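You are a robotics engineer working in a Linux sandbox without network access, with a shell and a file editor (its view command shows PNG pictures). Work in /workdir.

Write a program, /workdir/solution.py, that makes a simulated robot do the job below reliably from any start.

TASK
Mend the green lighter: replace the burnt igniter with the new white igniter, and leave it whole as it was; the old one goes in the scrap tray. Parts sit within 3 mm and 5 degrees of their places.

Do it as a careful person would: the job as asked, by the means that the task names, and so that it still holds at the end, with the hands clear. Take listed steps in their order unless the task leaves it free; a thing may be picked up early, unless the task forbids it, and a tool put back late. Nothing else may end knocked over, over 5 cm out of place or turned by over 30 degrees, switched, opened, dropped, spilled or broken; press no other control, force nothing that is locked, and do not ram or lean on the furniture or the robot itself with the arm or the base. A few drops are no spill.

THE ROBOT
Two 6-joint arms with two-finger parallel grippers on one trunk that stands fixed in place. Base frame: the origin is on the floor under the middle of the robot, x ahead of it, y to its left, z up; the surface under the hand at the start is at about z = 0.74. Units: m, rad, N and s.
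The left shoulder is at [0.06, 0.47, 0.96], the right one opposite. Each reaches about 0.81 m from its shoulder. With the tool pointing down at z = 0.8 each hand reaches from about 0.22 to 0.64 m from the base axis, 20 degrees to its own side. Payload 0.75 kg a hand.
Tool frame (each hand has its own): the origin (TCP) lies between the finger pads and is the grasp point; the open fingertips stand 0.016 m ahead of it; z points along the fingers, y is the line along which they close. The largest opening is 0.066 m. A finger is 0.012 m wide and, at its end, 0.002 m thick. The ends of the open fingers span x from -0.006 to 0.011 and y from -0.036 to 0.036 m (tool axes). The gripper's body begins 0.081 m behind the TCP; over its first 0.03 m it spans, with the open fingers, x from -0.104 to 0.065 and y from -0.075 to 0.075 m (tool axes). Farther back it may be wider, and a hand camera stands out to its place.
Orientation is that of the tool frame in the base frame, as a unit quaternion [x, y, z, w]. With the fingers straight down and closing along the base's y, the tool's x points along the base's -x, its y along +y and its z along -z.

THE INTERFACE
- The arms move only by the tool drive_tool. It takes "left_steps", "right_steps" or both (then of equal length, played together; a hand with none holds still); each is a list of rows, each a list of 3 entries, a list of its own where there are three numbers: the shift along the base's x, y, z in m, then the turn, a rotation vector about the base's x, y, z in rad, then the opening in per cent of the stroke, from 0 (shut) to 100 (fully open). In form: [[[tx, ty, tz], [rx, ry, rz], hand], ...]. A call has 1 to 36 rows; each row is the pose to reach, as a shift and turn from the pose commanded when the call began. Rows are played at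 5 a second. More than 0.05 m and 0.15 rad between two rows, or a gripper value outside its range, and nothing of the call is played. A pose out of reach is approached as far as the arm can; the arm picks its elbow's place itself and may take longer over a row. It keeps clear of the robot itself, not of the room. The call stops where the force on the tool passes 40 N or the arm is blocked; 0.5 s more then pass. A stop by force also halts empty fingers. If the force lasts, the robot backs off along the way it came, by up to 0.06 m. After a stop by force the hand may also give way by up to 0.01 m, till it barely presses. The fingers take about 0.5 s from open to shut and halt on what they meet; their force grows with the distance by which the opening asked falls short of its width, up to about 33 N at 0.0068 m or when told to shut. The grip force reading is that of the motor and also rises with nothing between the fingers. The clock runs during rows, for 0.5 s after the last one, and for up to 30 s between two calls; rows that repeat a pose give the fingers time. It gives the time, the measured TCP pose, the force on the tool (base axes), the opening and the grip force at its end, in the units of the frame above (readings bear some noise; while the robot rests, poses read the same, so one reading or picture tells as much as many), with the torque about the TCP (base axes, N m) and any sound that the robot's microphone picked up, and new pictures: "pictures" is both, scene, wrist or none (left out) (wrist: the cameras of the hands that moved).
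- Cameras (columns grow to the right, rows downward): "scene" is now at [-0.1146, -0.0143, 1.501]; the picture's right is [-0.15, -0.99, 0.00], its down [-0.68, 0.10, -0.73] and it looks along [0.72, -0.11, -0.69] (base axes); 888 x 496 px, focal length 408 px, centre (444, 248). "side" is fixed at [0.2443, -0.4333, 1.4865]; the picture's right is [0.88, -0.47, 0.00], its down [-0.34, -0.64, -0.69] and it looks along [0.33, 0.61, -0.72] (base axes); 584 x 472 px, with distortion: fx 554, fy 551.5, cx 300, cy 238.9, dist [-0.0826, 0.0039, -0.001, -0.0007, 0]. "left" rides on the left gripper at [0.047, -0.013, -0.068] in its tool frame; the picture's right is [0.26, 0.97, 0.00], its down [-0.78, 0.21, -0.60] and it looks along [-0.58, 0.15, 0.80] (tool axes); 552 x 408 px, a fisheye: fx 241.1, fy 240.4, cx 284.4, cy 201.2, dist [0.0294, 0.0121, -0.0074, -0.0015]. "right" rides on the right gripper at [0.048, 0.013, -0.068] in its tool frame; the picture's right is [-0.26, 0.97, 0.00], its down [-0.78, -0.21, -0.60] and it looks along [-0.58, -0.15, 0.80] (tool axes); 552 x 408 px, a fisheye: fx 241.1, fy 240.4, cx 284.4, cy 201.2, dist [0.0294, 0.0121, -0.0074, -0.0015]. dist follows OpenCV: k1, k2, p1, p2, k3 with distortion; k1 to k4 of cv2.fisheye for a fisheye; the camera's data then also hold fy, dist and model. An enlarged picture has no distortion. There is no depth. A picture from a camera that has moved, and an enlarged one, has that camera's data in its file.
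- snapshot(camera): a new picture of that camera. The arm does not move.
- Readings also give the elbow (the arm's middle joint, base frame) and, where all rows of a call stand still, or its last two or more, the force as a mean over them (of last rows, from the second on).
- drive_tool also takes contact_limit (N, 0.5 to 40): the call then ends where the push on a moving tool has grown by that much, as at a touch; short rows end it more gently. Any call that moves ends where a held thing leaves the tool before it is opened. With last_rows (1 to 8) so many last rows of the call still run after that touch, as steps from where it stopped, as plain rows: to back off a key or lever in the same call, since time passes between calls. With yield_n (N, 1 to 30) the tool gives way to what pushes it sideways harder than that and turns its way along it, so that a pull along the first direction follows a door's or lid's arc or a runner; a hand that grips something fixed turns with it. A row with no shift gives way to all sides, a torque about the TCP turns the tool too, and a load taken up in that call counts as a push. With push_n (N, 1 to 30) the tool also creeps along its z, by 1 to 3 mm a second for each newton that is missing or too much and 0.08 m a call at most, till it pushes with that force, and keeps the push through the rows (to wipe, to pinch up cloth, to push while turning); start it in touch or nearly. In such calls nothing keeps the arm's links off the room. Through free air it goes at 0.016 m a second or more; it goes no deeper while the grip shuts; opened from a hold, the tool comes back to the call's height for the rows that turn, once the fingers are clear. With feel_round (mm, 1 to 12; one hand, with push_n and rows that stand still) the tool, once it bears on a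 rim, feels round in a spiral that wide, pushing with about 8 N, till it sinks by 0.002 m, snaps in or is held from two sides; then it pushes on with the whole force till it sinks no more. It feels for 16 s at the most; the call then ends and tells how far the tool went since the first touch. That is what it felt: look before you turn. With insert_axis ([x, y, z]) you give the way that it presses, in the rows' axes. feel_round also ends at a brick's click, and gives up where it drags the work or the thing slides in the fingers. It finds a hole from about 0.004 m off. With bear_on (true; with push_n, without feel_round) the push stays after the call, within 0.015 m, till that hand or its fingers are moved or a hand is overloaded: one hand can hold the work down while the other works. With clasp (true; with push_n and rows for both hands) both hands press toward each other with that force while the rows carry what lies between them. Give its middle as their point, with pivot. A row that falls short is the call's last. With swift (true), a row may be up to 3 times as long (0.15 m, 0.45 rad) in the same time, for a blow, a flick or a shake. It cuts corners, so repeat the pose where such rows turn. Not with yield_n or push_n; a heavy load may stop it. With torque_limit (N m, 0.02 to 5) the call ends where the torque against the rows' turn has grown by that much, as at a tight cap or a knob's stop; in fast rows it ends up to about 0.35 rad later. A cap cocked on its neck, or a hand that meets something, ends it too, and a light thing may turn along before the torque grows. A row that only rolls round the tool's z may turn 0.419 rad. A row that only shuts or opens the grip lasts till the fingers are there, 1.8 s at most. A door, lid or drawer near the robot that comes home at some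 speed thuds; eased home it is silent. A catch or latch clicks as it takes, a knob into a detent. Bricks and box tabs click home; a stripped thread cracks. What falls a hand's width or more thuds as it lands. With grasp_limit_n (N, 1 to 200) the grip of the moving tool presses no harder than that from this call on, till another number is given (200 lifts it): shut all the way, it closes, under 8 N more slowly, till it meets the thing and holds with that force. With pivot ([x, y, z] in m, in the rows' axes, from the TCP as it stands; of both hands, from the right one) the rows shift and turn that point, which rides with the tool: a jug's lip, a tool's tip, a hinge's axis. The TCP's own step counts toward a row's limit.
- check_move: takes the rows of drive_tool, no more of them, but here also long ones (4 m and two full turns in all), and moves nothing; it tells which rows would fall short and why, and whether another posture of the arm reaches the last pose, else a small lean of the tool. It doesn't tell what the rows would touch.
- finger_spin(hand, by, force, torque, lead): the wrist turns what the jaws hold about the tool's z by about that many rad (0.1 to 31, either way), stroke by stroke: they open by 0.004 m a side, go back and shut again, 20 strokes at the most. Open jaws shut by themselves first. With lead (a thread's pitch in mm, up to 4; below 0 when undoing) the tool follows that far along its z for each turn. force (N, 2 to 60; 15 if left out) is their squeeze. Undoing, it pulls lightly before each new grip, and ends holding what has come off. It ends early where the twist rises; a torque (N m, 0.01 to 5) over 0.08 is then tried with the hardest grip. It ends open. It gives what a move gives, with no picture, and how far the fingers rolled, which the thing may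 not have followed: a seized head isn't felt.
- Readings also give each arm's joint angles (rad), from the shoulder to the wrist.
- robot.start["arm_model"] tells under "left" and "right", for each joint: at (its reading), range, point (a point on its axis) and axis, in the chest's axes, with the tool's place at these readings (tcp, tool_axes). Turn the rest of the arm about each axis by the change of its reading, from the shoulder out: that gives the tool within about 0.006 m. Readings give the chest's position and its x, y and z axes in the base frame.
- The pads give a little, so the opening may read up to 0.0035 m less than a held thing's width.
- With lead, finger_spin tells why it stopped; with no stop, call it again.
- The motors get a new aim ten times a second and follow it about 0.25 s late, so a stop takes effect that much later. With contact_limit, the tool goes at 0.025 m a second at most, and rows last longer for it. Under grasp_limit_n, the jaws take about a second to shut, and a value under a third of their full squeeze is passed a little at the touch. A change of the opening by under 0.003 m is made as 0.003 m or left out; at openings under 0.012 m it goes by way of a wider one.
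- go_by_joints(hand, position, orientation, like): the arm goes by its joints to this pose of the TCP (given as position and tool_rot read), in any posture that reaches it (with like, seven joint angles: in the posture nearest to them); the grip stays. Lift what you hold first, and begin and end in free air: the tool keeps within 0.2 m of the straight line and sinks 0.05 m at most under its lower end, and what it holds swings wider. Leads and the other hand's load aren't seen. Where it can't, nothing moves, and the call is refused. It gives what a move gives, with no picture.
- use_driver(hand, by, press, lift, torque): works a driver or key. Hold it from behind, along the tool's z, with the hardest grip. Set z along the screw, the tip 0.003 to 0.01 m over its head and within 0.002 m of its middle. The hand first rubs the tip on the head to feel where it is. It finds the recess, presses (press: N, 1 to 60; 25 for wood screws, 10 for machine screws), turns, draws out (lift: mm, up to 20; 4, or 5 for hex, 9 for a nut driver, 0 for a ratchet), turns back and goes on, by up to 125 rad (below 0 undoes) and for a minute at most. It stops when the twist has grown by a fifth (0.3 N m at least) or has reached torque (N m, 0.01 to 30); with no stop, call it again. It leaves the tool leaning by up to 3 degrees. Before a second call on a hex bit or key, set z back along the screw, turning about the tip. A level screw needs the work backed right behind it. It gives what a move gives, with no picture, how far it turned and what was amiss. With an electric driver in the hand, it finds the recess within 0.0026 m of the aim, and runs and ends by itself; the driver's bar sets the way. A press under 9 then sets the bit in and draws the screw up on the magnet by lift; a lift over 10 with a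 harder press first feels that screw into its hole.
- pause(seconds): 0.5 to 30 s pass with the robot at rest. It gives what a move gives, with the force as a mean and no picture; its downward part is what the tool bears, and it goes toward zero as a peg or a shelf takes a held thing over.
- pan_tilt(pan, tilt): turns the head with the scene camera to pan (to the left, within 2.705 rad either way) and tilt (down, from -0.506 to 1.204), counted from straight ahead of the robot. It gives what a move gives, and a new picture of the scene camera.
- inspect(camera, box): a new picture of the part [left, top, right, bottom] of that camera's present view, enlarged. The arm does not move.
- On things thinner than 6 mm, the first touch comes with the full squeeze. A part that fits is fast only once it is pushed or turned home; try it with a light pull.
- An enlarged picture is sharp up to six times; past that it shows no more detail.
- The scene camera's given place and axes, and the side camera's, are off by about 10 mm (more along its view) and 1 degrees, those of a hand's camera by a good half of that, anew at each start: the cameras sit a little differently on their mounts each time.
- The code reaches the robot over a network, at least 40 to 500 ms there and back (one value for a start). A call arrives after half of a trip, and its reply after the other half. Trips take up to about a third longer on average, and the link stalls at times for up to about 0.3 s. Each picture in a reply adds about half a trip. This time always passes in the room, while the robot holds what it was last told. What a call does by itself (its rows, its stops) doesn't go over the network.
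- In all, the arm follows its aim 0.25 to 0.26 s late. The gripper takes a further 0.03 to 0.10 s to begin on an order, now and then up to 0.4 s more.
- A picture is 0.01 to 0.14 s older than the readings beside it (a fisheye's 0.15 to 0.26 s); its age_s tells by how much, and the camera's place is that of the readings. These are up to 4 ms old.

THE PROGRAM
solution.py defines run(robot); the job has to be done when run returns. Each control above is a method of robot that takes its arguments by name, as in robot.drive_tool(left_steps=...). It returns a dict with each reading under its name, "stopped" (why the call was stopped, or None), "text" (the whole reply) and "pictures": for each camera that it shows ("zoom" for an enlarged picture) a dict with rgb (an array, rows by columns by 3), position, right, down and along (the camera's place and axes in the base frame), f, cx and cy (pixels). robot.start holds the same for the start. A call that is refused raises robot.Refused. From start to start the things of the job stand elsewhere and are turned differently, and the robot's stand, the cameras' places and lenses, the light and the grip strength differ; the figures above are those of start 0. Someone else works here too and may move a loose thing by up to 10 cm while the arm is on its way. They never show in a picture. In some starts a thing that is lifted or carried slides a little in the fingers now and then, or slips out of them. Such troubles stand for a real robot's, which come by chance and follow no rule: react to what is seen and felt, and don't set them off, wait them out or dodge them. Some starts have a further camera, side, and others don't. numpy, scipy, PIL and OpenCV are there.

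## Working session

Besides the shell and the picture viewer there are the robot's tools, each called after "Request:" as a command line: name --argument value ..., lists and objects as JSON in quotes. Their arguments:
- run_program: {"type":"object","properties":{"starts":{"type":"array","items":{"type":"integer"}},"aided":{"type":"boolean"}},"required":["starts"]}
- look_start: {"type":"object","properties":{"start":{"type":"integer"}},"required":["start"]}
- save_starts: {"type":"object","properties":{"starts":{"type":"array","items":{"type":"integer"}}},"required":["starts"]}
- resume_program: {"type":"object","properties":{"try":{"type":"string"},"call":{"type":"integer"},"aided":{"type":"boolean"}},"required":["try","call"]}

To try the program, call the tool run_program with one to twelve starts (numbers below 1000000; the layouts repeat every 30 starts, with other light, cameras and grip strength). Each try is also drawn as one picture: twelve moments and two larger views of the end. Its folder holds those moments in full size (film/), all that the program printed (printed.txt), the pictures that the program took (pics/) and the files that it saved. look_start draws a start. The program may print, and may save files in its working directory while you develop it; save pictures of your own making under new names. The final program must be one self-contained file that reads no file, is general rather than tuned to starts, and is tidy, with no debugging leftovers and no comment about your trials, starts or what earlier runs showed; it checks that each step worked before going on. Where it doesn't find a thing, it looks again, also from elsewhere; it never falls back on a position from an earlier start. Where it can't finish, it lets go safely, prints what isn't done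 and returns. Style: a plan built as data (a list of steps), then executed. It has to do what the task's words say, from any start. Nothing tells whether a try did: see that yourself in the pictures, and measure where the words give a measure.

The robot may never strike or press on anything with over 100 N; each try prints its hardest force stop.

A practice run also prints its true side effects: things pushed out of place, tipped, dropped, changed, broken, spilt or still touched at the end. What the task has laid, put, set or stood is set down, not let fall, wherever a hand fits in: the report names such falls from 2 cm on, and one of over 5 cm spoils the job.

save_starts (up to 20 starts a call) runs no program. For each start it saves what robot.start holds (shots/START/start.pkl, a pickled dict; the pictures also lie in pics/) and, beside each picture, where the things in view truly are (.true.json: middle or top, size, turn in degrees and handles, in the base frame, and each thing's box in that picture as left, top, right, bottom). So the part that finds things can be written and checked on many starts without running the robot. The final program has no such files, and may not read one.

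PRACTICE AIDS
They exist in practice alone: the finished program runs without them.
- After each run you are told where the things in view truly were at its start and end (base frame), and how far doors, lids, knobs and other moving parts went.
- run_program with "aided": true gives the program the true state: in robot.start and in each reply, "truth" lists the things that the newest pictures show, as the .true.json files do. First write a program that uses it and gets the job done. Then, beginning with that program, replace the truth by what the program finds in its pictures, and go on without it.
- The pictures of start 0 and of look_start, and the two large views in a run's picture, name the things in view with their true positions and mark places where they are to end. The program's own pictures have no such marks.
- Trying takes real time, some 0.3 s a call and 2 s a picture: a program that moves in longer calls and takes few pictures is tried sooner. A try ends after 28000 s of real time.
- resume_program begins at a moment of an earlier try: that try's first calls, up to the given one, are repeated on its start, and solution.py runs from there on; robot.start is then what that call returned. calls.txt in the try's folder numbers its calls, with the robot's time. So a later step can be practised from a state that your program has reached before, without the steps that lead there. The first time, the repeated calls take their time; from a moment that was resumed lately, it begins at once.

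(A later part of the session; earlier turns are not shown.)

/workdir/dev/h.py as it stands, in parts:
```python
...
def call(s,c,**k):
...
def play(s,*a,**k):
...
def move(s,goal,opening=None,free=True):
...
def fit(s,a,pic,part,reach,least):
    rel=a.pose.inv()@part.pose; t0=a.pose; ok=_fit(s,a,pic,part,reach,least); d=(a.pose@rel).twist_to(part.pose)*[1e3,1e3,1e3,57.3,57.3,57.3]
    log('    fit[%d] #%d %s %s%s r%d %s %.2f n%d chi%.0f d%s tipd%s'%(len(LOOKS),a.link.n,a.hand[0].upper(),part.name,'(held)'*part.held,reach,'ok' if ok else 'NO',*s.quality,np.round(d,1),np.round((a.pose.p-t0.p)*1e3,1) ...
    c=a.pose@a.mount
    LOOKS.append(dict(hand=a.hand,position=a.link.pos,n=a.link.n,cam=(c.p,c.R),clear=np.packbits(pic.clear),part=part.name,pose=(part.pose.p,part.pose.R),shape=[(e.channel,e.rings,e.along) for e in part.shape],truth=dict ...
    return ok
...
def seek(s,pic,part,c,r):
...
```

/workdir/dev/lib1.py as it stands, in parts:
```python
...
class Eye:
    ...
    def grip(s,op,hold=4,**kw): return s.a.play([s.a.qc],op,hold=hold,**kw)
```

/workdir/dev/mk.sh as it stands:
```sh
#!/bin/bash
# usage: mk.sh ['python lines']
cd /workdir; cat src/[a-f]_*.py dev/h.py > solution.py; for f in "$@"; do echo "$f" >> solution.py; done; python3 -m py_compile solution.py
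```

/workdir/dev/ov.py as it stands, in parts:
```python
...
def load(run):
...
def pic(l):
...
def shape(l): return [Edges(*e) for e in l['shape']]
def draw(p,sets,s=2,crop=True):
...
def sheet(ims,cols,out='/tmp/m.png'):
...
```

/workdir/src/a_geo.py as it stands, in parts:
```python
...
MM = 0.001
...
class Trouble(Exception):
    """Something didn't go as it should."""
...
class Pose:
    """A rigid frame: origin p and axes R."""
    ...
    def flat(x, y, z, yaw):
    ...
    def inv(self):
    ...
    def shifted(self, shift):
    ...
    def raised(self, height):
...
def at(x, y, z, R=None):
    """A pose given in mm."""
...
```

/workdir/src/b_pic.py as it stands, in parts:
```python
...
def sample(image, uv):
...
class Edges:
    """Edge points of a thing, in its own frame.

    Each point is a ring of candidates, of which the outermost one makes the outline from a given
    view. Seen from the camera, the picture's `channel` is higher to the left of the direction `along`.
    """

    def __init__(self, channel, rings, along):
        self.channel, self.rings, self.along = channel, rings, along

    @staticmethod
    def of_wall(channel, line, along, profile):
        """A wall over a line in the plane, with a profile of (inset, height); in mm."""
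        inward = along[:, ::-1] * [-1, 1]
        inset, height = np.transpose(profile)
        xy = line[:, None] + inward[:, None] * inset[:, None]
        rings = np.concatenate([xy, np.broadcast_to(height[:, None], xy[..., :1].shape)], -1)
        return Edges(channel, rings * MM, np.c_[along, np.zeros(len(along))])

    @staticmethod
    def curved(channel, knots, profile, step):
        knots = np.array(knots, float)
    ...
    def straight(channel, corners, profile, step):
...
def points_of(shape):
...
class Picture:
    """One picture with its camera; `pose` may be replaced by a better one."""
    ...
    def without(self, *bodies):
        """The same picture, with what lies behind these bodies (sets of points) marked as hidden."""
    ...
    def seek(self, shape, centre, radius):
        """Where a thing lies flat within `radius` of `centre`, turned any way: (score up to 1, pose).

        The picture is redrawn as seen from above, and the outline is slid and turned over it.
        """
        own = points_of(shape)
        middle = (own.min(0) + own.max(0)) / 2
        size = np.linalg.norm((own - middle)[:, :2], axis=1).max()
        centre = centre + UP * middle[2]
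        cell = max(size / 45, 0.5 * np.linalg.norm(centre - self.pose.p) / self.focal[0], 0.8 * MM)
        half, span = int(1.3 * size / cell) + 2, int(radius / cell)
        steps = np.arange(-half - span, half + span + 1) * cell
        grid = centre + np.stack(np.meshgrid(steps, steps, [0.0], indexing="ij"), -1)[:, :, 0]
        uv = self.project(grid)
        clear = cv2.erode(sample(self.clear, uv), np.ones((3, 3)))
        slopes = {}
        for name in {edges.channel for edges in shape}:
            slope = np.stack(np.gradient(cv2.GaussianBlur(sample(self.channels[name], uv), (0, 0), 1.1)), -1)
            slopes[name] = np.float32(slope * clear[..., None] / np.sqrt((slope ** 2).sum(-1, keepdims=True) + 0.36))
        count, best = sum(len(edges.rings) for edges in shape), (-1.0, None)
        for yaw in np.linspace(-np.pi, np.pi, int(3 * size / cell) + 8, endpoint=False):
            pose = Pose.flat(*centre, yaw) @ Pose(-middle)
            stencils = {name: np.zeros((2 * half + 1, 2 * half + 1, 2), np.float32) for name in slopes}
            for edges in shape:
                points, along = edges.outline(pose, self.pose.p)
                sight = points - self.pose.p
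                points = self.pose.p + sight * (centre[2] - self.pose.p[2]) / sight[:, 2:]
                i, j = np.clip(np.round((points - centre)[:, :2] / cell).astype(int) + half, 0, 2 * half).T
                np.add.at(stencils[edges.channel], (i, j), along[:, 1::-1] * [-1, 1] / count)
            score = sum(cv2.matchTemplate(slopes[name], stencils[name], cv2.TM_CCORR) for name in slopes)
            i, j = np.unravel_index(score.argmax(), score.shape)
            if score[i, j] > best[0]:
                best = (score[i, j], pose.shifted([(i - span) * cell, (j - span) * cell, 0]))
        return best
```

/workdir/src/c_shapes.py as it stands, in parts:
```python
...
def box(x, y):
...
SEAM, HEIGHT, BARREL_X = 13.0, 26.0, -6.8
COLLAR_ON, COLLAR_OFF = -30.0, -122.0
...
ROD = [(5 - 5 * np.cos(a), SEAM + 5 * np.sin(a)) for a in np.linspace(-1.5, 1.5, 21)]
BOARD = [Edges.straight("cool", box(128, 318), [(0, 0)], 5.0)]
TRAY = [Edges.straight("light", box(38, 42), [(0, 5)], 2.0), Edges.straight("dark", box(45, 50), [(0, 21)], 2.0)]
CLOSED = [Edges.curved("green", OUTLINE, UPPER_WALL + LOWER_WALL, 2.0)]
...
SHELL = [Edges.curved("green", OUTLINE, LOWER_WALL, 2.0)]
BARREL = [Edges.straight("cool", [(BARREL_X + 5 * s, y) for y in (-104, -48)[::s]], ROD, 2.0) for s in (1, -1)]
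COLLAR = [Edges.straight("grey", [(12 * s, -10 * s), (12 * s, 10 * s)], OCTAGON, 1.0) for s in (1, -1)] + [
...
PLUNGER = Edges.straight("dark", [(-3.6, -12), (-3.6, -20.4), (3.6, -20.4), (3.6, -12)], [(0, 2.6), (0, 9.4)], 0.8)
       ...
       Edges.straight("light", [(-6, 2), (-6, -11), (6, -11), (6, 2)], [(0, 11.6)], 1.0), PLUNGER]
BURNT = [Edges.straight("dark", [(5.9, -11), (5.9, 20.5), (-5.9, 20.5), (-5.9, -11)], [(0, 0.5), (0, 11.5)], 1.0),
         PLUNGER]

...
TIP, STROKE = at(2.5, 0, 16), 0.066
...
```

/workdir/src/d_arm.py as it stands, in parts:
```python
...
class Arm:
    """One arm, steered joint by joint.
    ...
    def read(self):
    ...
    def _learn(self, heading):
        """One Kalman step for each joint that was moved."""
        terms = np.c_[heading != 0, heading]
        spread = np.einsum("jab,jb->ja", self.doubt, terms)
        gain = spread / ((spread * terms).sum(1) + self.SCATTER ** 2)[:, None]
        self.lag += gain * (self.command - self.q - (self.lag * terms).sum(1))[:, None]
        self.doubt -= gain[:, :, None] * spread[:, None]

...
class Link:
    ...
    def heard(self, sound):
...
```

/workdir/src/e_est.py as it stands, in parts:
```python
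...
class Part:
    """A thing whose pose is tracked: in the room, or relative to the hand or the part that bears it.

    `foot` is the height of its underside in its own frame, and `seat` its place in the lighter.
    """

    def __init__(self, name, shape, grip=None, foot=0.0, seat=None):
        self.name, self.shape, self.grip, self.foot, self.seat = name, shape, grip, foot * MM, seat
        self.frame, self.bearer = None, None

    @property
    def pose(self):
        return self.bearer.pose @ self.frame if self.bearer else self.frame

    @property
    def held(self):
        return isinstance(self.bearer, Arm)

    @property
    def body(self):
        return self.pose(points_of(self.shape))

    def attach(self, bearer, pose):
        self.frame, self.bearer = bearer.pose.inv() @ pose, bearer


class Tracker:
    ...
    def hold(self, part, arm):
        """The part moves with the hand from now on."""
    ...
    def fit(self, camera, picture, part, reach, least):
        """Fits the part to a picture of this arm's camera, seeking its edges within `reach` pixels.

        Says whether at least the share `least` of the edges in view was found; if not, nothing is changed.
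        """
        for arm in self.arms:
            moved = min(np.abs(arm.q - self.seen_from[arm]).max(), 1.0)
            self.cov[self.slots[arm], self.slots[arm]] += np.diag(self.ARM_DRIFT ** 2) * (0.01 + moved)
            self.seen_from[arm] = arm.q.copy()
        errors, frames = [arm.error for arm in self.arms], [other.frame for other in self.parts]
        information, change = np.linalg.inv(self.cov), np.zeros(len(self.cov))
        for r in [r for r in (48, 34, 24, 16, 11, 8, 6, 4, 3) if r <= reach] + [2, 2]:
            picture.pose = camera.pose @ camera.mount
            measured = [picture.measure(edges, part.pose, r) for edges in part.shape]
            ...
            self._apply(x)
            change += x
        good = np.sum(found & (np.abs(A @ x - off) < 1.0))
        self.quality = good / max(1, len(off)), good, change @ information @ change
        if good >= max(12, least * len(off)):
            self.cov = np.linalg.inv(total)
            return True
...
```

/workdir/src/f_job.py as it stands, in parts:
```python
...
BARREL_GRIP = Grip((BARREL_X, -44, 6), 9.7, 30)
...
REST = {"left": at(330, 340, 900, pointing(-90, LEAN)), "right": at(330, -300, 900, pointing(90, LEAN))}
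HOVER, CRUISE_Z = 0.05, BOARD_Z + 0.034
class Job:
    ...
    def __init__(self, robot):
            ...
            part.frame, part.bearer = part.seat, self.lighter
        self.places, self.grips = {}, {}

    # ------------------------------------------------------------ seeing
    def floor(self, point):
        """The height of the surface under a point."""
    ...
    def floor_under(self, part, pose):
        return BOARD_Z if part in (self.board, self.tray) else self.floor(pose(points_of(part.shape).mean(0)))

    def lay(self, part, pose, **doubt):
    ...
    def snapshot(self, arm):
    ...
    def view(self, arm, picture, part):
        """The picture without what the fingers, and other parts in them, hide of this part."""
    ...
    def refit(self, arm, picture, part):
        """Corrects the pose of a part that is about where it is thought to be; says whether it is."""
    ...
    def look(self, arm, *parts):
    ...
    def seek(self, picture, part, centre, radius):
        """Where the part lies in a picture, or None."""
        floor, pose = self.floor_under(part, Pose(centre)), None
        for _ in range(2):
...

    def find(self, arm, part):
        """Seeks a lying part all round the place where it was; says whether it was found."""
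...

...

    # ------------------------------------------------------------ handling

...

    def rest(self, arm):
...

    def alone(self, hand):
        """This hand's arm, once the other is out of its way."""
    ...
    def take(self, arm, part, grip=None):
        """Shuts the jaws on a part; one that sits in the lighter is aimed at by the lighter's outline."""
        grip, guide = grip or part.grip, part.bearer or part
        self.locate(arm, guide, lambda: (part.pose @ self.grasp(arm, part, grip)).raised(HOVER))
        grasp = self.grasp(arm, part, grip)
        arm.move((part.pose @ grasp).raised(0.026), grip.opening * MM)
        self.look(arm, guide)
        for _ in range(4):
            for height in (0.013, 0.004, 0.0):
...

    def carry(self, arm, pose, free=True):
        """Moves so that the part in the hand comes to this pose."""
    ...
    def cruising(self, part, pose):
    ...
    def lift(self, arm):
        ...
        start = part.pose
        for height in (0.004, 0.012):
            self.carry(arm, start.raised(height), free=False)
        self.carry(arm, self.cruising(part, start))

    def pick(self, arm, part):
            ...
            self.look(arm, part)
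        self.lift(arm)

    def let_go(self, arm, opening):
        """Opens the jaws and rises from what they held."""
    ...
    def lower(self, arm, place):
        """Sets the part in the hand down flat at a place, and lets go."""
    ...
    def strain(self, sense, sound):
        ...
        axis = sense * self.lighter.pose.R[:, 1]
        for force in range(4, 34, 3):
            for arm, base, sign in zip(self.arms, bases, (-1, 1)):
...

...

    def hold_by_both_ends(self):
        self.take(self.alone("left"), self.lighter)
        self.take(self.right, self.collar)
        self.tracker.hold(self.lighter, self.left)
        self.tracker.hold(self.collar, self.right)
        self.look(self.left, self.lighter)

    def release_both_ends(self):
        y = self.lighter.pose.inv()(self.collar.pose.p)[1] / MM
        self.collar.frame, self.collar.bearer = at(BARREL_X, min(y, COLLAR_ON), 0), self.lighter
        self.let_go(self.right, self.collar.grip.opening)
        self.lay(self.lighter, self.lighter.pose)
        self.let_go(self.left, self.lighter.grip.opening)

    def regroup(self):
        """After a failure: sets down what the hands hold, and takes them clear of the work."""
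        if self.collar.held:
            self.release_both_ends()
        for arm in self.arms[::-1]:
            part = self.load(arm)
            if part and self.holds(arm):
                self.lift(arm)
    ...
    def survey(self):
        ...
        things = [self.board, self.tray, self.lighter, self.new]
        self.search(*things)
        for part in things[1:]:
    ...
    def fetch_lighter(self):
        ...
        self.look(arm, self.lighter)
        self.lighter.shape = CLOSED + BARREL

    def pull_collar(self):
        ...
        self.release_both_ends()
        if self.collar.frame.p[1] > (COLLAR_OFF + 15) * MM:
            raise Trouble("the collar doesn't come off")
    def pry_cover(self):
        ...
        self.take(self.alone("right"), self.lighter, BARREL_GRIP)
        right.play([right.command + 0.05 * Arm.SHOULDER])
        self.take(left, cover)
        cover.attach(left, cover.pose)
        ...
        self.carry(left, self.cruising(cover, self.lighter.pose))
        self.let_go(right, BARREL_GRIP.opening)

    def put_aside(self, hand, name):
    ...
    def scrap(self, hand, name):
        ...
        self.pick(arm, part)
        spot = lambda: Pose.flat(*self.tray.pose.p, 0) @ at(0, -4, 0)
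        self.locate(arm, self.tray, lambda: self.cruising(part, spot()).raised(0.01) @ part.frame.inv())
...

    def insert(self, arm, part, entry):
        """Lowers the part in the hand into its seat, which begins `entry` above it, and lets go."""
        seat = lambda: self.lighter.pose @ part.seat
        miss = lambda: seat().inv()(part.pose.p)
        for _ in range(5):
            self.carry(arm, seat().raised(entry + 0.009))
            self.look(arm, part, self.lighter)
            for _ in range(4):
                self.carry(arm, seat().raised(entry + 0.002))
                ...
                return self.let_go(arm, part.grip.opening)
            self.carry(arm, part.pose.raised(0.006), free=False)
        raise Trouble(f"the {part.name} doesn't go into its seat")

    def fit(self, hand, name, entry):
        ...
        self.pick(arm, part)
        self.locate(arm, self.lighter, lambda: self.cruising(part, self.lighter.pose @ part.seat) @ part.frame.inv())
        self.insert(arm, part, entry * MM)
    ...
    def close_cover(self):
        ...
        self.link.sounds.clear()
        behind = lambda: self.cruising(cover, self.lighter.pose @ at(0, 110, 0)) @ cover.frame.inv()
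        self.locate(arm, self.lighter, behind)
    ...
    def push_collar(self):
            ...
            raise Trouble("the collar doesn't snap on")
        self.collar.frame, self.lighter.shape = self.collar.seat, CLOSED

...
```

View /tmp/m.png

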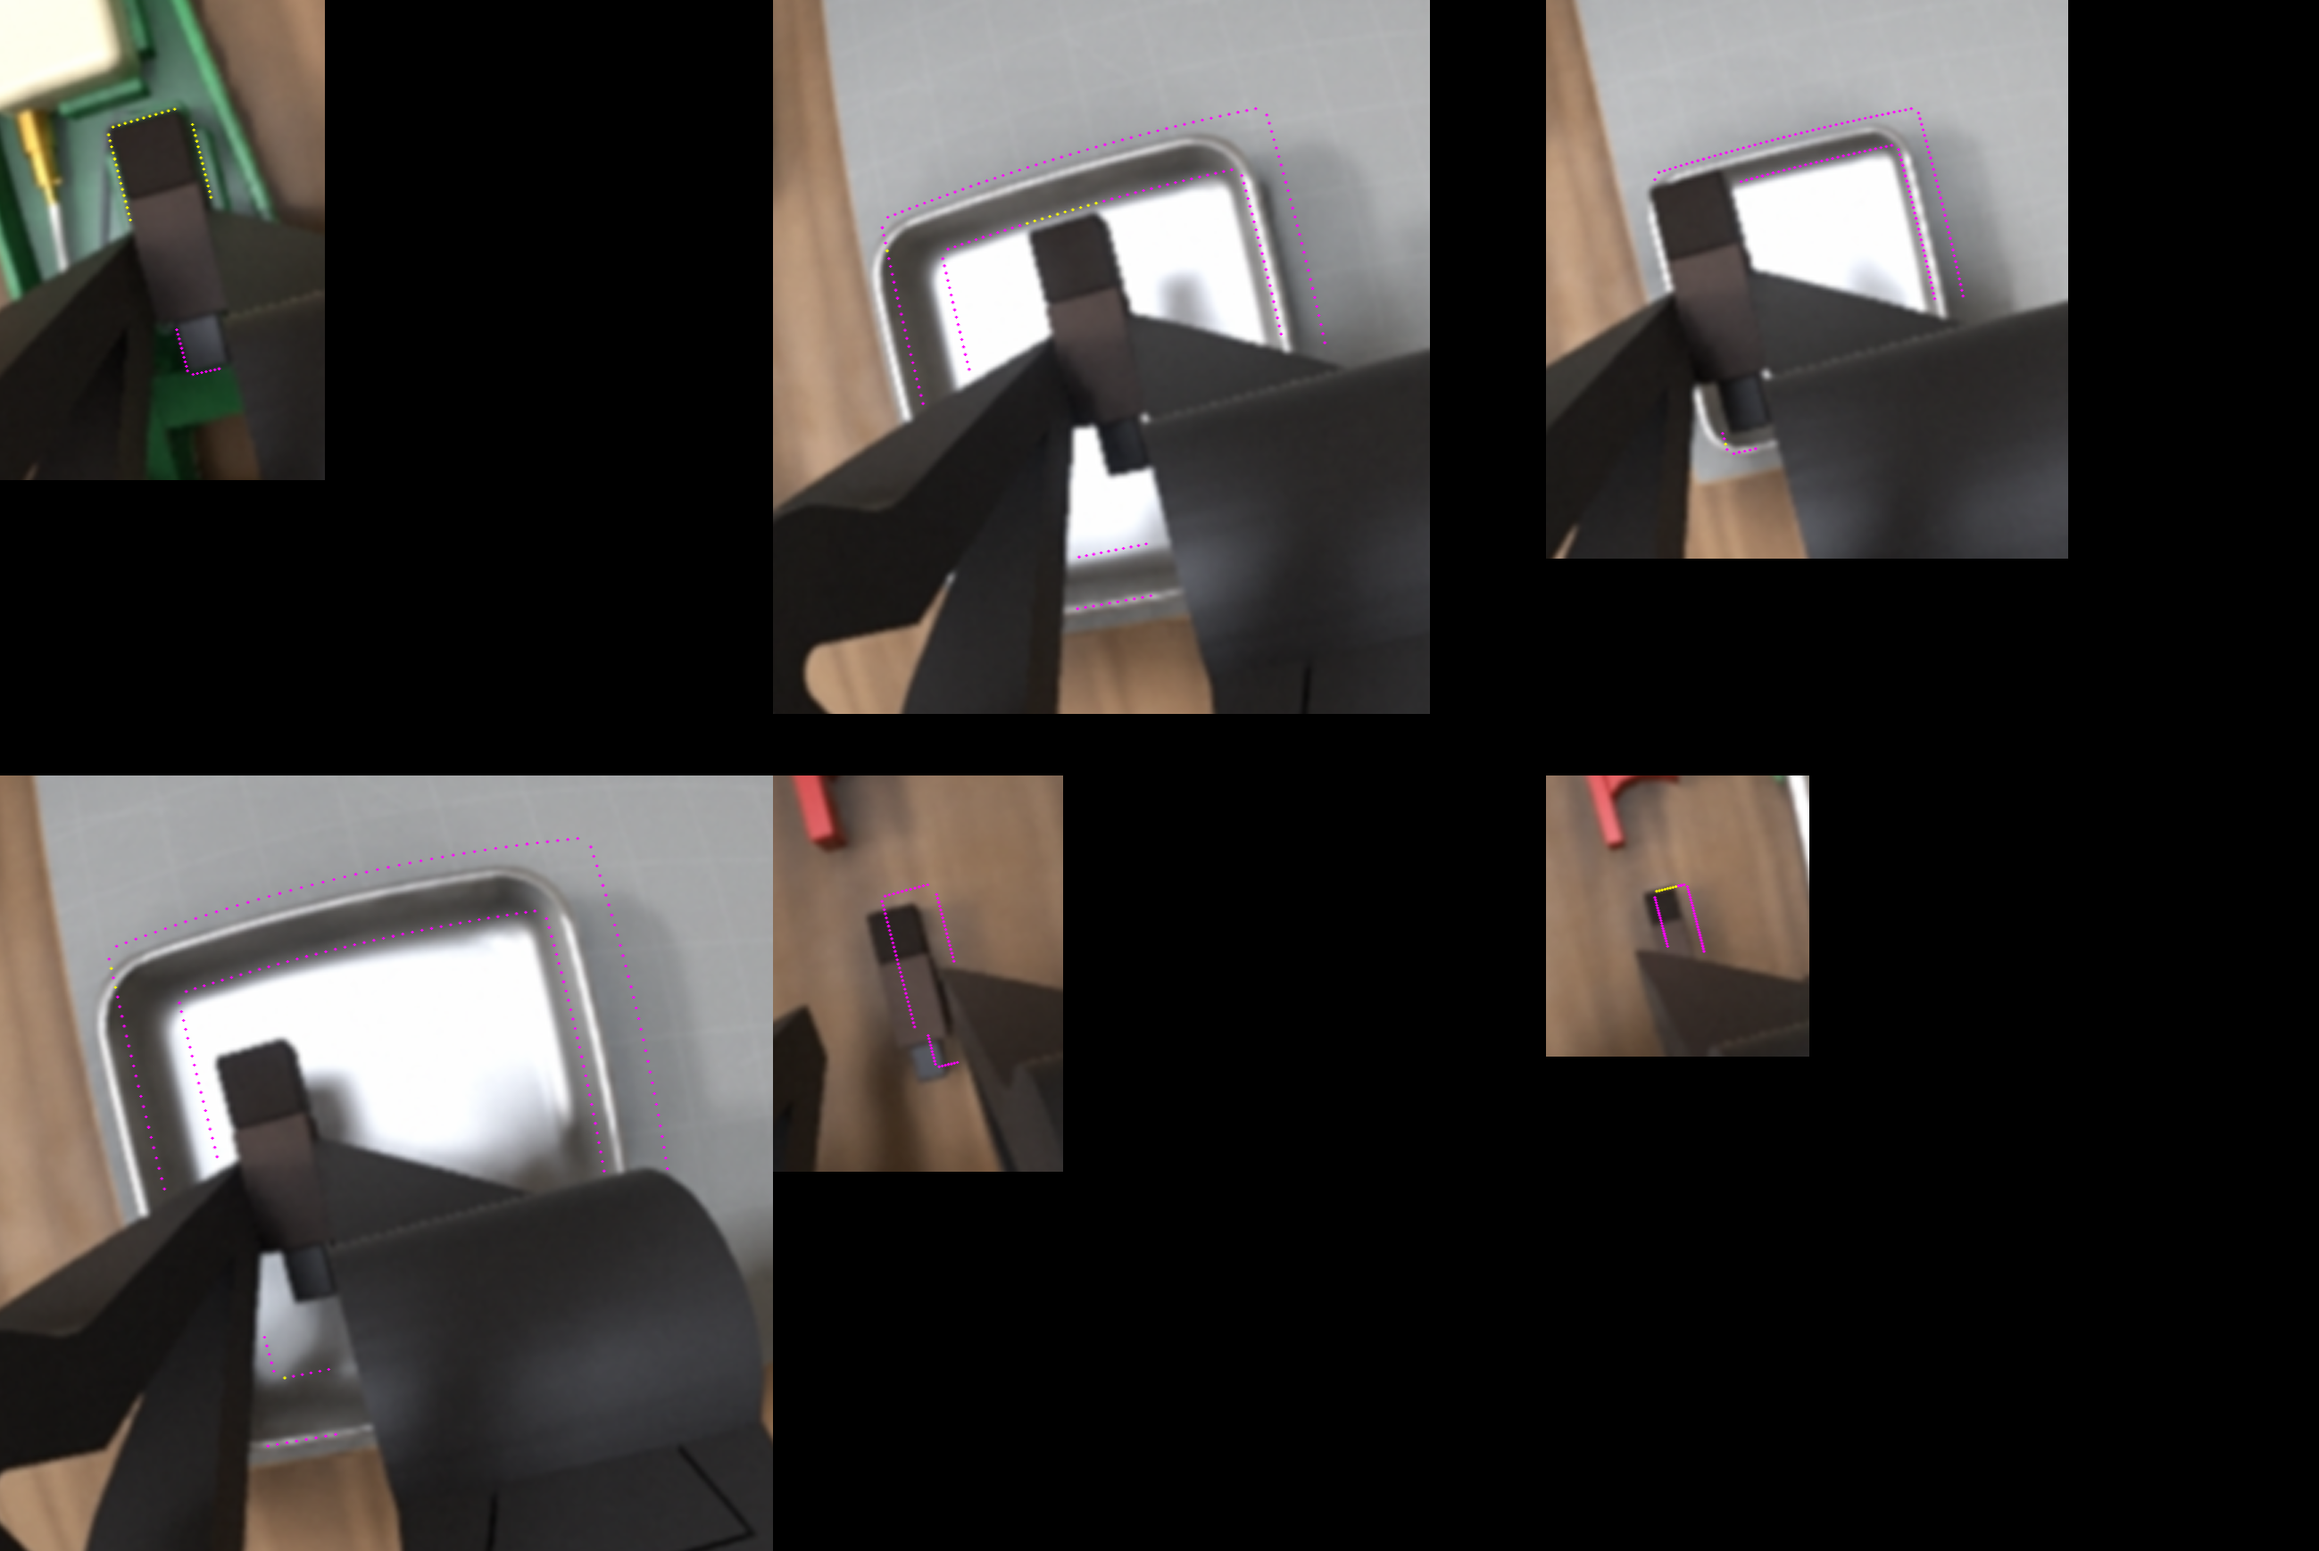

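```bash
cd /workdir; python3 - <<'E'
def sub(f,*pairs):
    s=open(f).read()
    for a,b in pairs:
        assert s.count(a)==1,(f,a,s.count(a)); s=s.replace(a,b)
    open(f,'w').write(s)
sub('src/b_pic.py',
('''is higher to the left of the direction `along`.
    """

    def __init__(self, channel, rings, along):
        self.channel, self.rings, self.along = channel, rings, along
''','''is higher to the left of the direction `along`.
    Faint edges are used where they show, but aren't missed where they don't.
    """

    def __init__(self, channel, rings, along, faint=False):
        self.channel, self.rings, self.along, self.faint = channel, rings, along, faint

    def fainter(self):
        return Edges(self.channel, self.rings, self.along, True)
'''),
('''        own = points_of(shape)
''','''        shape = [edges for edges in shape if not edges.faint]
        own = points_of(shape)
'''),
('''            stencils = {name: np.zeros((2 * half + 1, 2 * half + 1, 2), np.float32) for name in slopes}
''','''            needed = np.zeros((2 * half + 1, 2 * half + 1), np.float32)
            stencils = {name: np.zeros((*needed.shape, 2), np.float32) for name in slopes}
'''),
('''            score = sum(cv2.matchTemplate(slopes[name], stencils[name], cv2.TM_CCORR) for name in slopes)
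''','''                np.add.at(needed, (i, j), 1 / count)
            score = sum(cv2.matchTemplate(slopes[name], stencils[name], cv2.TM_CCORR) for name in slopes)
            score /= np.maximum(cv2.matchTemplate(clear, needed, cv2.TM_CCORR), 0.7)
'''),
("clear = cv2.erode(sample(self.clear, uv), np.ones((3, 3)))","clear = np.float32(cv2.erode(sample(self.clear, uv), np.ones((3, 3))))"))
sub('src/c_shapes.py',
('''BARREL = [Edges.straight("cool", [(BARREL_X + 5 * s, y) for y in (-104, -48)[::s]], ROD, 2.0) for s in (1, -1)]''',
'''BARREL = [Edges.straight("cool", [(BARREL_X + 5 * s, y) for y in (-104, -48)[::s]], ROD, 2.0).fainter()
          for s in (1, -1)]'''),
('''TRAY = [Edges.straight("light", box(38, 42), [(0, 5)], 2.0), Edges.straight("dark", box(45, 50), [(0, 21)], 2.0)]''',
'''TRAY = [Edges.straight("light", box(36, 41), [(0, 5)], 2.0), Edges.straight("dark", box(43, 48), [(0, 21)], 2.0)]'''),
('''BURNT = [Edges.straight("dark", [(5.9, -11), (5.9, 20.5), (-5.9, 20.5), (-5.9, -11)], [(0, 0.5), (0, 11.5)], 1.0),
         PLUNGER]''','''BURNT = [Edges.straight("dark", [(5.9, -11), (5.9, 20.5), (-5.9, 20.5), (-5.9, -11)], [(0, 0.5), (0, 11.5)], 1.0),
         Edges.straight("dark", [(-5.7, 8.8), (5.7, 8.8)], [(0, 11.7)], 0.8), PLUNGER.fainter()]'''))
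sub('src/e_est.py',
('''        good = np.sum(found & (np.abs(A @ x - off) < 1.0))
        self.quality = good / max(1, len(off)), good, change @ information @ change
        if good >= max(12, least * len(off)):
''','''        plain = np.repeat([not edges.faint for edges in part.shape], [len(m[0]) for m in measured])
        good = np.sum(plain & found & (np.abs(A @ x - off) < 1.0))
        self.quality = good / max(1, plain.sum()), good, change @ information @ change
        if good >= max(12, least * plain.sum()):
'''),
('''    @property
    def body(self):
        return self.pose(points_of(self.shape))
''','''    @property
    def body(self):
        return self.pose(points_of(self.shape))

    @property
    def middle(self):
        """The middle of its plain outline, in its own frame."""
        points = points_of([edges for edges in self.shape if not edges.faint])
        return (points.min(0) + points.max(0)) / 2
'''))
sub('src/d_arm.py',
('''        terms = np.c_[heading != 0, heading]
''','''        terms = np.c_[heading != 0, heading]
        surprise = (self.command - self.q - (self.lag * terms).sum(1)) * terms[:, 0]
        self.doubt[:, 0, 0] += np.maximum(np.abs(surprise) - 4 * self.SCATTER, 0) ** 2
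'''),
("gain * (self.command - self.q - (self.lag * terms).sum(1))[:, None]","gain * surprise[:, None]"))
s=open('src/f_job.py').read()
def cut(a,b): return s[s.index(a):s.index(b)]
s=s.replace(cut("    def find(self, arm, part):","    # ------------------------------------------------------------ handling"),'''    def alone_in(self, picture, part):
        """The picture without the other known things that could be taken for this part."""
        others = [other for other in self.parts[2:] if other is not part and other.frame and not other.bearer]
        return picture.without(*(other.body for other in others))

    def find(self, arm, part):
        """Seeks a lying part all round the place where it was; says whether it was found."""
        picture, before = self.snapshot(arm), part.pose
        self.tracker.fit(arm, self.view(arm, picture, self.board), self.board, 11, 0.6)
        pose = self.seek(self.alone_in(self.view(arm, picture, part), part), part, before(part.middle), 0.125)
        if pose:
            self.lay(part, pose)
            if part is self.tray or self.refit(arm, picture, part):
                return True
            self.lay(part, before)
        return False

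    def search(self, parts, centre, radius):
        """Seeks lying parts with the head's camera."""
        for arm in self.arms[::-1]:
            self.rest(arm)
        for pan in (0.0, 0.4, -0.4):
            picture = Picture(self.link.call("pan_tilt", pan=pan, tilt=0.85)["pictures"]["scene"])
            for part in list(parts):
                pose = self.seek(picture, part, centre, radius)
                if pose:
                    self.lay(part, pose, shift=0.03, turn=0.04)
                    parts = [other for other in parts if other is not part]
            if not parts:
                return
        raise Trouble(f"the {parts[0].name} can't be found")

    def locate(self, arm, part):
        """Finds a lying part: from near by, from farther off, and at last with the head's camera."""
        side = 1 if arm is self.left else -1
        for attempt in range(2):
            for x, y, z in ((0, 35, 90), (-20, 60, 160), (-70, 0, 160), (-40, 130, 200)):
                arm.move(at(x, side * y, z, REST[arm.hand].R).shifted(part.pose(part.middle)),
                         None if arm in self.grips else STROKE)
                if self.find(arm, part):
                    return
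            if attempt == 0:
                self.search([part], part.pose(part.middle), 0.2)
        raise Trouble(f"the {part.name} can't be made out")

''')
s=s.replace("self.search(*things)","self.search(things, np.array([0.48, 0.05, 0]), 0.35)")
s=s.replace("self.floor(pose(points_of(part.shape).mean(0)))","self.floor(pose(part.middle))")
s=s.replace("floor, pose = self.floor_under(part, Pose(centre)), None","floor, pose = self.floor_under(part, Pose(centre - part.middle)), None")
s=s.replace('''        self.locate(arm, guide, lambda: (part.pose @ self.grasp(arm, part, grip)).raised(HOVER))
        grasp = self.grasp(arm, part, grip)
        arm.move((part.pose @ grasp).raised(0.026), grip.opening * MM)
        self.look(arm, guide)
''','''        if not self.grips:
            self.locate(arm, guide)
        grasp = self.grasp(arm, part, grip)
        for height in (HOVER, 0.026):
            arm.move((part.pose @ grasp).raised(height), grip.opening * MM)
            self.look(arm, guide)
''')
s=s.replace('''        for height in (0.004, 0.012):
            self.carry(arm, start.raised(height), free=False)
        self.carry(arm, self.cruising(part, start))
''','''        if start.p[2] + part.foot < CRUISE_Z - 0.012:
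            for height in (0.004, 0.012):
                self.carry(arm, start.raised(height), free=False)
            self.carry(arm, self.cruising(part, start))
''')
s=s.replace(cut("    def hold_by_both_ends","    def regroup"),'''    def hold_by_both_ends(self):
        self.take(self.alone("left"), self.lighter)
        if not self.collar.bearer:
            self.right.move(self.lighter.pose @ at(BARREL_X, -35, 65, REST["right"].R))
            self.look(self.right, self.lighter)
            self.lay(self.collar, self.lighter.pose @ at(BARREL_X, self.collar_y, 0))
        self.take(self.right, self.collar)
        self.tracker.hold(self.lighter, self.left)
        self.tracker.hold(self.collar, self.right)
        self.look(self.left, self.lighter)

    def release_both_ends(self):
        self.collar_y = self.lighter.pose.inv()(self.collar.pose.p)[1] / MM
        self.lay(self.collar, self.collar.pose)
        if self.collar_y > COLLAR_ON - 15:
            self.collar.frame, self.collar.bearer = self.collar.seat, self.lighter
        self.let_go(self.right, self.collar.grip.opening)
        self.lay(self.lighter, self.lighter.pose)
        self.let_go(self.left, self.lighter.grip.opening)

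''')
s=s.replace("        if self.collar.frame.p[1] > (COLLAR_OFF + 15) * MM:","        if self.collar_y > COLLAR_OFF + 15:")
s=s.replace("        self.places, self.grips = {}, {}\n","        self.places, self.grips, self.collar_y = {}, {}, COLLAR_ON\n")
s=s.replace("self.collar.frame, self.lighter.shape = self.collar.seat, CLOSED","self.lighter.shape = CLOSED")
s=s.replace("for force in range(4, 34, 3):","for force in range(4, 41, 3):")
s=s.replace('''        right.play([right.command + 0.05 * Arm.SHOULDER])
''','''        slack = right.command
        right.play([slack + 0.05 * Arm.SHOULDER])
''').replace('''        self.let_go(right, BARREL_GRIP.opening)
''','''        right.play([slack])
        self.let_go(right, BARREL_GRIP.opening)
''')
s=s.replace(cut("        spot = lambda","    def insert"),'''        self.locate(arm, self.tray)
        spot = Pose.flat(*self.tray.pose.p, 0)
        self.carry(arm, self.cruising(part, spot))
        self.lower(arm, spot)

''')
s=s.replace('''    def insert(self, arm, part, entry):
        """Lowers the part in the hand into its seat, which begins `entry` above it, and lets go."""
''','''    def insert(self, arm, part, entry, aside=None):
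        """Lowers the part in the hand into its seat, which begins `entry` above it, and lets go.

        A part that would hide the lighter is held `aside` for the look.
        """
''').replace('''            self.carry(arm, seat().raised(entry + 0.009))
            self.look(arm, part, self.lighter)
''','''            self.carry(arm, self.cruising(part, seat() @ aside if aside else seat()))
            self.look(arm, part, self.lighter)
            if aside:
                self.carry(arm, self.cruising(part, seat()))
            self.carry(arm, seat().raised(entry + 0.009))
            self.look(arm, part, *[self.lighter] * (not aside))
''').replace('''            self.carry(arm, part.pose.raised(0.006), free=False)
''','''            self.lift(arm)
''')
s=s.replace("self.locate(arm, self.lighter, lambda: self.cruising(part, self.lighter.pose @ part.seat) @ part.frame.inv())","self.locate(arm, self.lighter)")
s=s.replace(cut("        behind = lambda","        self.lighter.shape = CLOSED + BARREL\n        if not self.link.heard(\"snap\"):"),'''        self.insert(arm, cover, 9 * MM, at(62, 25, 0))
''')
open('src/f_job.py','w').write(s)
E
sed -i 's/(e.channel,e.rings,e.along)/(e.channel,e.rings,e.along,e.faint)/' dev/h.py; bash dev/mk.sh 'ATTEMPTS=2'
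```

```text
(no output)
```

Request:
run_program --starts '[0,1]' --aided true

```text
start 0: the program ran to its end; ended at 136 s after 103 calls; force stops 0; side effects: gl shell was pushed out of place; picture: runs/040_start0/film.png
truly, at the start (base frame, m): white igniter middle [0.485, 0.285, 0.757], turned -90.0 degrees; red trigger middle [0.574, 0.172, 0.764], turned -90.0 degrees; green case cover middle [0.572, 0.202, 0.771], turned -90.0 degrees; nose collar middle [0.565, 0.116, 0.764], turned 88.0 degrees; scrap tray top [0.485, -0.135, 0.755], turned -90.0 degrees; scrap tray middle [0.485, -0.135, 0.762], turned -90.0 degrees; green lighter middle [0.572, 0.146, 0.76], turned -90.0 degrees; gas lighter board middle [0.555, 0.12, 0.745], turned -90.0 degrees
truly, at the end (base frame, m): white igniter middle [0.485, 0.285, 0.757], turned -90.0 degrees; red trigger middle [0.365, -0.017, 0.753], turned -91.0 degrees; green case cover middle [0.363, 0.014, 0.76], turned -91.0 degrees; nose collar middle [0.356, -0.164, 0.752], turned -1.0 degrees; scrap tray top [0.485, -0.135, 0.755], turned -90.0 degrees; scrap tray middle [0.485, -0.135, 0.762], turned -90.0 degrees; green lighter middle [0.362, -0.042, 0.749], turned -91.0 degrees; gas lighter board middle [0.555, 0.12, 0.745], turned -90.0 degrees
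TROUBLE 3 call 86 the lighter isn't where it should be
TROUBLE 3 call 99 the lighter isn't where it should be
NOT DONE 3
0@0 1@12 2@36 3@75 cpu 18

start 1: the program ran to its end; ended at 168 s after 109 calls; force stops 0; side effects: gl shell was pushed out of place; picture: runs/040_start1/film.png
truly, at the start (base frame, m): white igniter middle [0.485, 0.284, 0.757], turned -90.0 degrees; green case cover middle [0.572, 0.202, 0.771], turned -90.0 degrees; nose collar middle [0.565, 0.116, 0.764], turned 88.0 degrees; scrap tray top [0.485, -0.135, 0.755], turned -90.0 degrees; scrap tray middle [0.485, -0.135, 0.762], turned -90.0 degrees; green lighter middle [0.572, 0.146, 0.76], turned -90.0 degrees; gas lighter board middle [0.555, 0.12, 0.745], turned -90.0 degrees
truly, at the end (base frame, m): white igniter middle [0.485, 0.284, 0.757], turned -90.0 degrees; red trigger middle [0.362, -0.021, 0.753], turned -92.0 degrees; green case cover middle [0.36, 0.01, 0.76], turned -91.0 degrees; nose collar middle [0.35, -0.164, 0.752], turned -1.0 degrees; scrap tray top [0.485, -0.135, 0.755], turned -90.0 degrees; scrap tray middle [0.485, -0.135, 0.762], turned -90.0 degrees; green lighter middle [0.359, -0.046, 0.749], turned -91.0 degrees; gas lighter board middle [0.555, 0.12, 0.745], turned -90.0 degrees
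TROUBLE 3 call 92 the lighter isn't where it should be
TROUBLE 3 call 105 the lighter isn't where it should be
NOT DONE 3
0@0 1@12 2@40 3@81 cpu 17
```

```bash
cd /workdir; sed -n '/=== 3/,/TROUBLE/p' runs/040_start0/log.txt | grep -v "board r" | head -18| cut -c1-150; i=$(grep -m1 "lighter r4 NO" runs/040_start0/log.txt | sed 's/.*fit\[\([0-9]*\)\].*/\1/'); j=$(grep -m1 "lighter r4 NO" runs/040_start1/log.txt | sed 's/.*fit\[\([0-9]*\)\].*/\1/'); python3 - <<E
exec(open('dev/ov.py').read())
ims=[]
for r,i in (('040_start0',$i),('040_start1',$j)):
    l=load(r)[i]; ims.append(draw(pic(l),[(shape(l),Pose(*l['pose']))],3)[:600])
sheet(ims,2)
E
```

```text
=== 3 pry the cover off (call 75)
  #76 t107 L n15 tip[336.3 335.0 912.0] F[9 -2 -2] w65.5  e[-18 -7 11 30 -3 -50] miss [6.3 -5.0 12.0 -1.2 -2.5 0.3] 
  #77 t109 R n8 tip[358.0 -13.1 838.0] F[-8 -9 1] w65.5  e[-4 21 -21 41 -1 -37] miss [-0.9 -1.5 -5.0 -0.1 0.7 0.8] 
    seek lighter 0.98 [357.5 -41.0 740.0][0.0 0.0 -1.3]
    fit[36] #78 R lighter r4 ok 0.99 n173 chi0 d[-1.0 0.3 0.1 0.1 -0.0 -0.5] tipd[0.3 -0.1 -0.2] [356.6 -40.8 740.0][0.0 -0.0 -1.7]
  #79 t112 R n5 tip[350.6 -84.3 798.5] F[8 7 -4] w29.6  e[-11 -13 -2 61 -13 -64] miss [2.1 0.4 2.5 -0.3 0.1 -0.4] 
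    fit[37] #80 R lighter r4 ok 0.82 n60 chi2 d[-0.1 2.2 -0.1 -0.0 0.2 0.1] tipd[-0.3 -1.1 0.1] [356.5 -39.8 740.0][0.0 -0.0 -1.7]
  #81 t113 R n3 tip[348.6 -83.9 774.6] F[1 1 4] w29.6  e[-6 32 -12 64 -2 -76] miss [0.5 -0.3 2.6 0.2 -0.4 -0.6] 
    fit[39] #82 R lighter r4 ok 0.71 n41 chi0 d[-0.3 0.5 -0.0 0.0 -0.0 -0.1] tipd[0.0 -0.1 0.0] [355.9 -39.4 740.0][0.0 -0.0 -1.8]
  #83 t114 R n2 tip[347.1 -85.3 756.3] F[-5 -6 4] w29.6  e[-8 28 -20 81 -3 -88] miss [-1.0 -2.1 -2.7 -0.6 -0.0 -0.0] 
  #84 t115 R n2 tip[347.4 -84.0 749.1] F[-4 -6 4] w29.6  e[-13 29 -20 84 -5 -96] miss [-0.6 -0.8 -0.9 -0.3 0.1 -0.2] 
  #85 t116 R n2 tip[348.6 -82.2 746.9] F[-2 -2 4] w29.6  e[-13 31 -20 74 0 -83] miss [0.5 1.0 0.9 0.2 -0.3 0.1] 
    fit[41] #86 R lighter r4 NO 0.60 n25 chi1 d[0.0 0.0 0.0 -0.0 0.0 -0.0] tipd[0.0 0.0 0.0] 
    fit[42] #86 R lighter r11 NO 0.60 n25 chi0 d[0.0 0.0 0.0 -0.0 0.0 -0.0] tipd[0.0 0.0 0.0] 
    fit[43] #86 R lighter r24 NO 0.60 n25 chi0 d[0.0 0.0 0.0 -0.0 0.0 -0.0] tipd[0.0 0.0 0.0] 
   TRUTH white ign [485 285 757] y-90 t0 | red trigg [365 -17 753] y-91 t0 | green cas [363 14 760] y-91 t0 | nose coll [356 -164 752] y-1 t90 | scrap
!!! TROUBLE the lighter isn't where it should be
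=== 3 pry the cover off (call 89)
```

View /tmp/m.png

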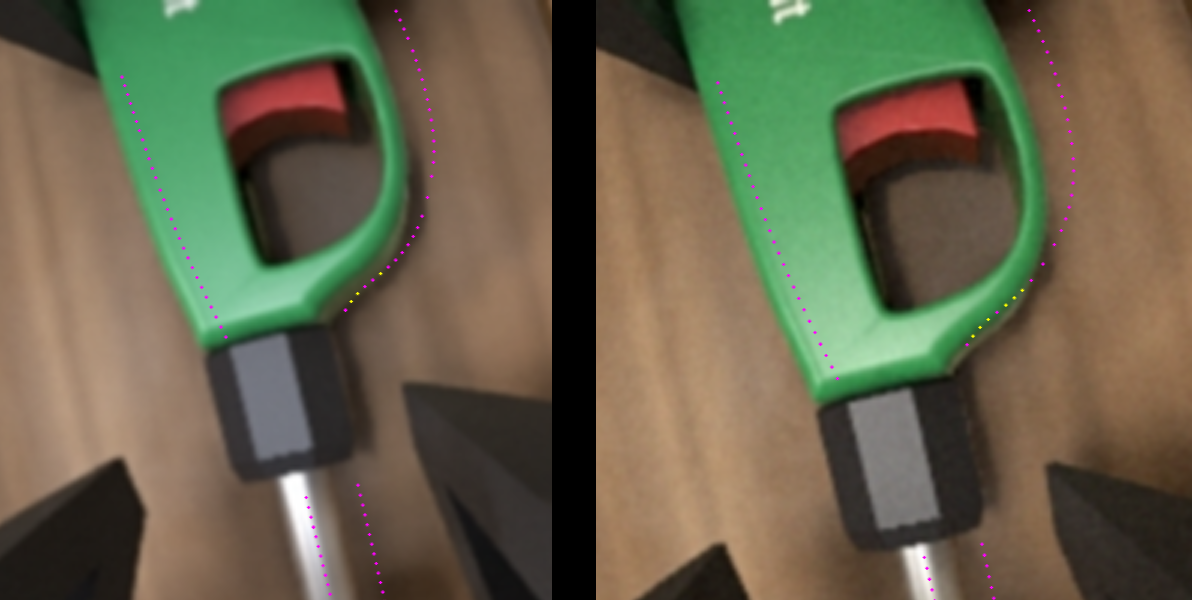

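```bash
cd /workdir; python3 - <<E
exec(open('dev/ov.py').read())
ims=[]
L=load('040_start0')
for i in (39,41):
    l=L[i]; p=pic(l); im=draw(p,[(shape(l),Pose(*l['pose']))],3,False)[:500,500:1000]; ims.append(im)
    g=np.clip(p.channels['green']*12+100,0,255).astype(np.uint8); ims.append(cv2.resize(np.dstack([g]*3),None,fx=3,fy=3)[:500,500:1000])
sheet(ims,4)
E
```

```text
(no output)
```

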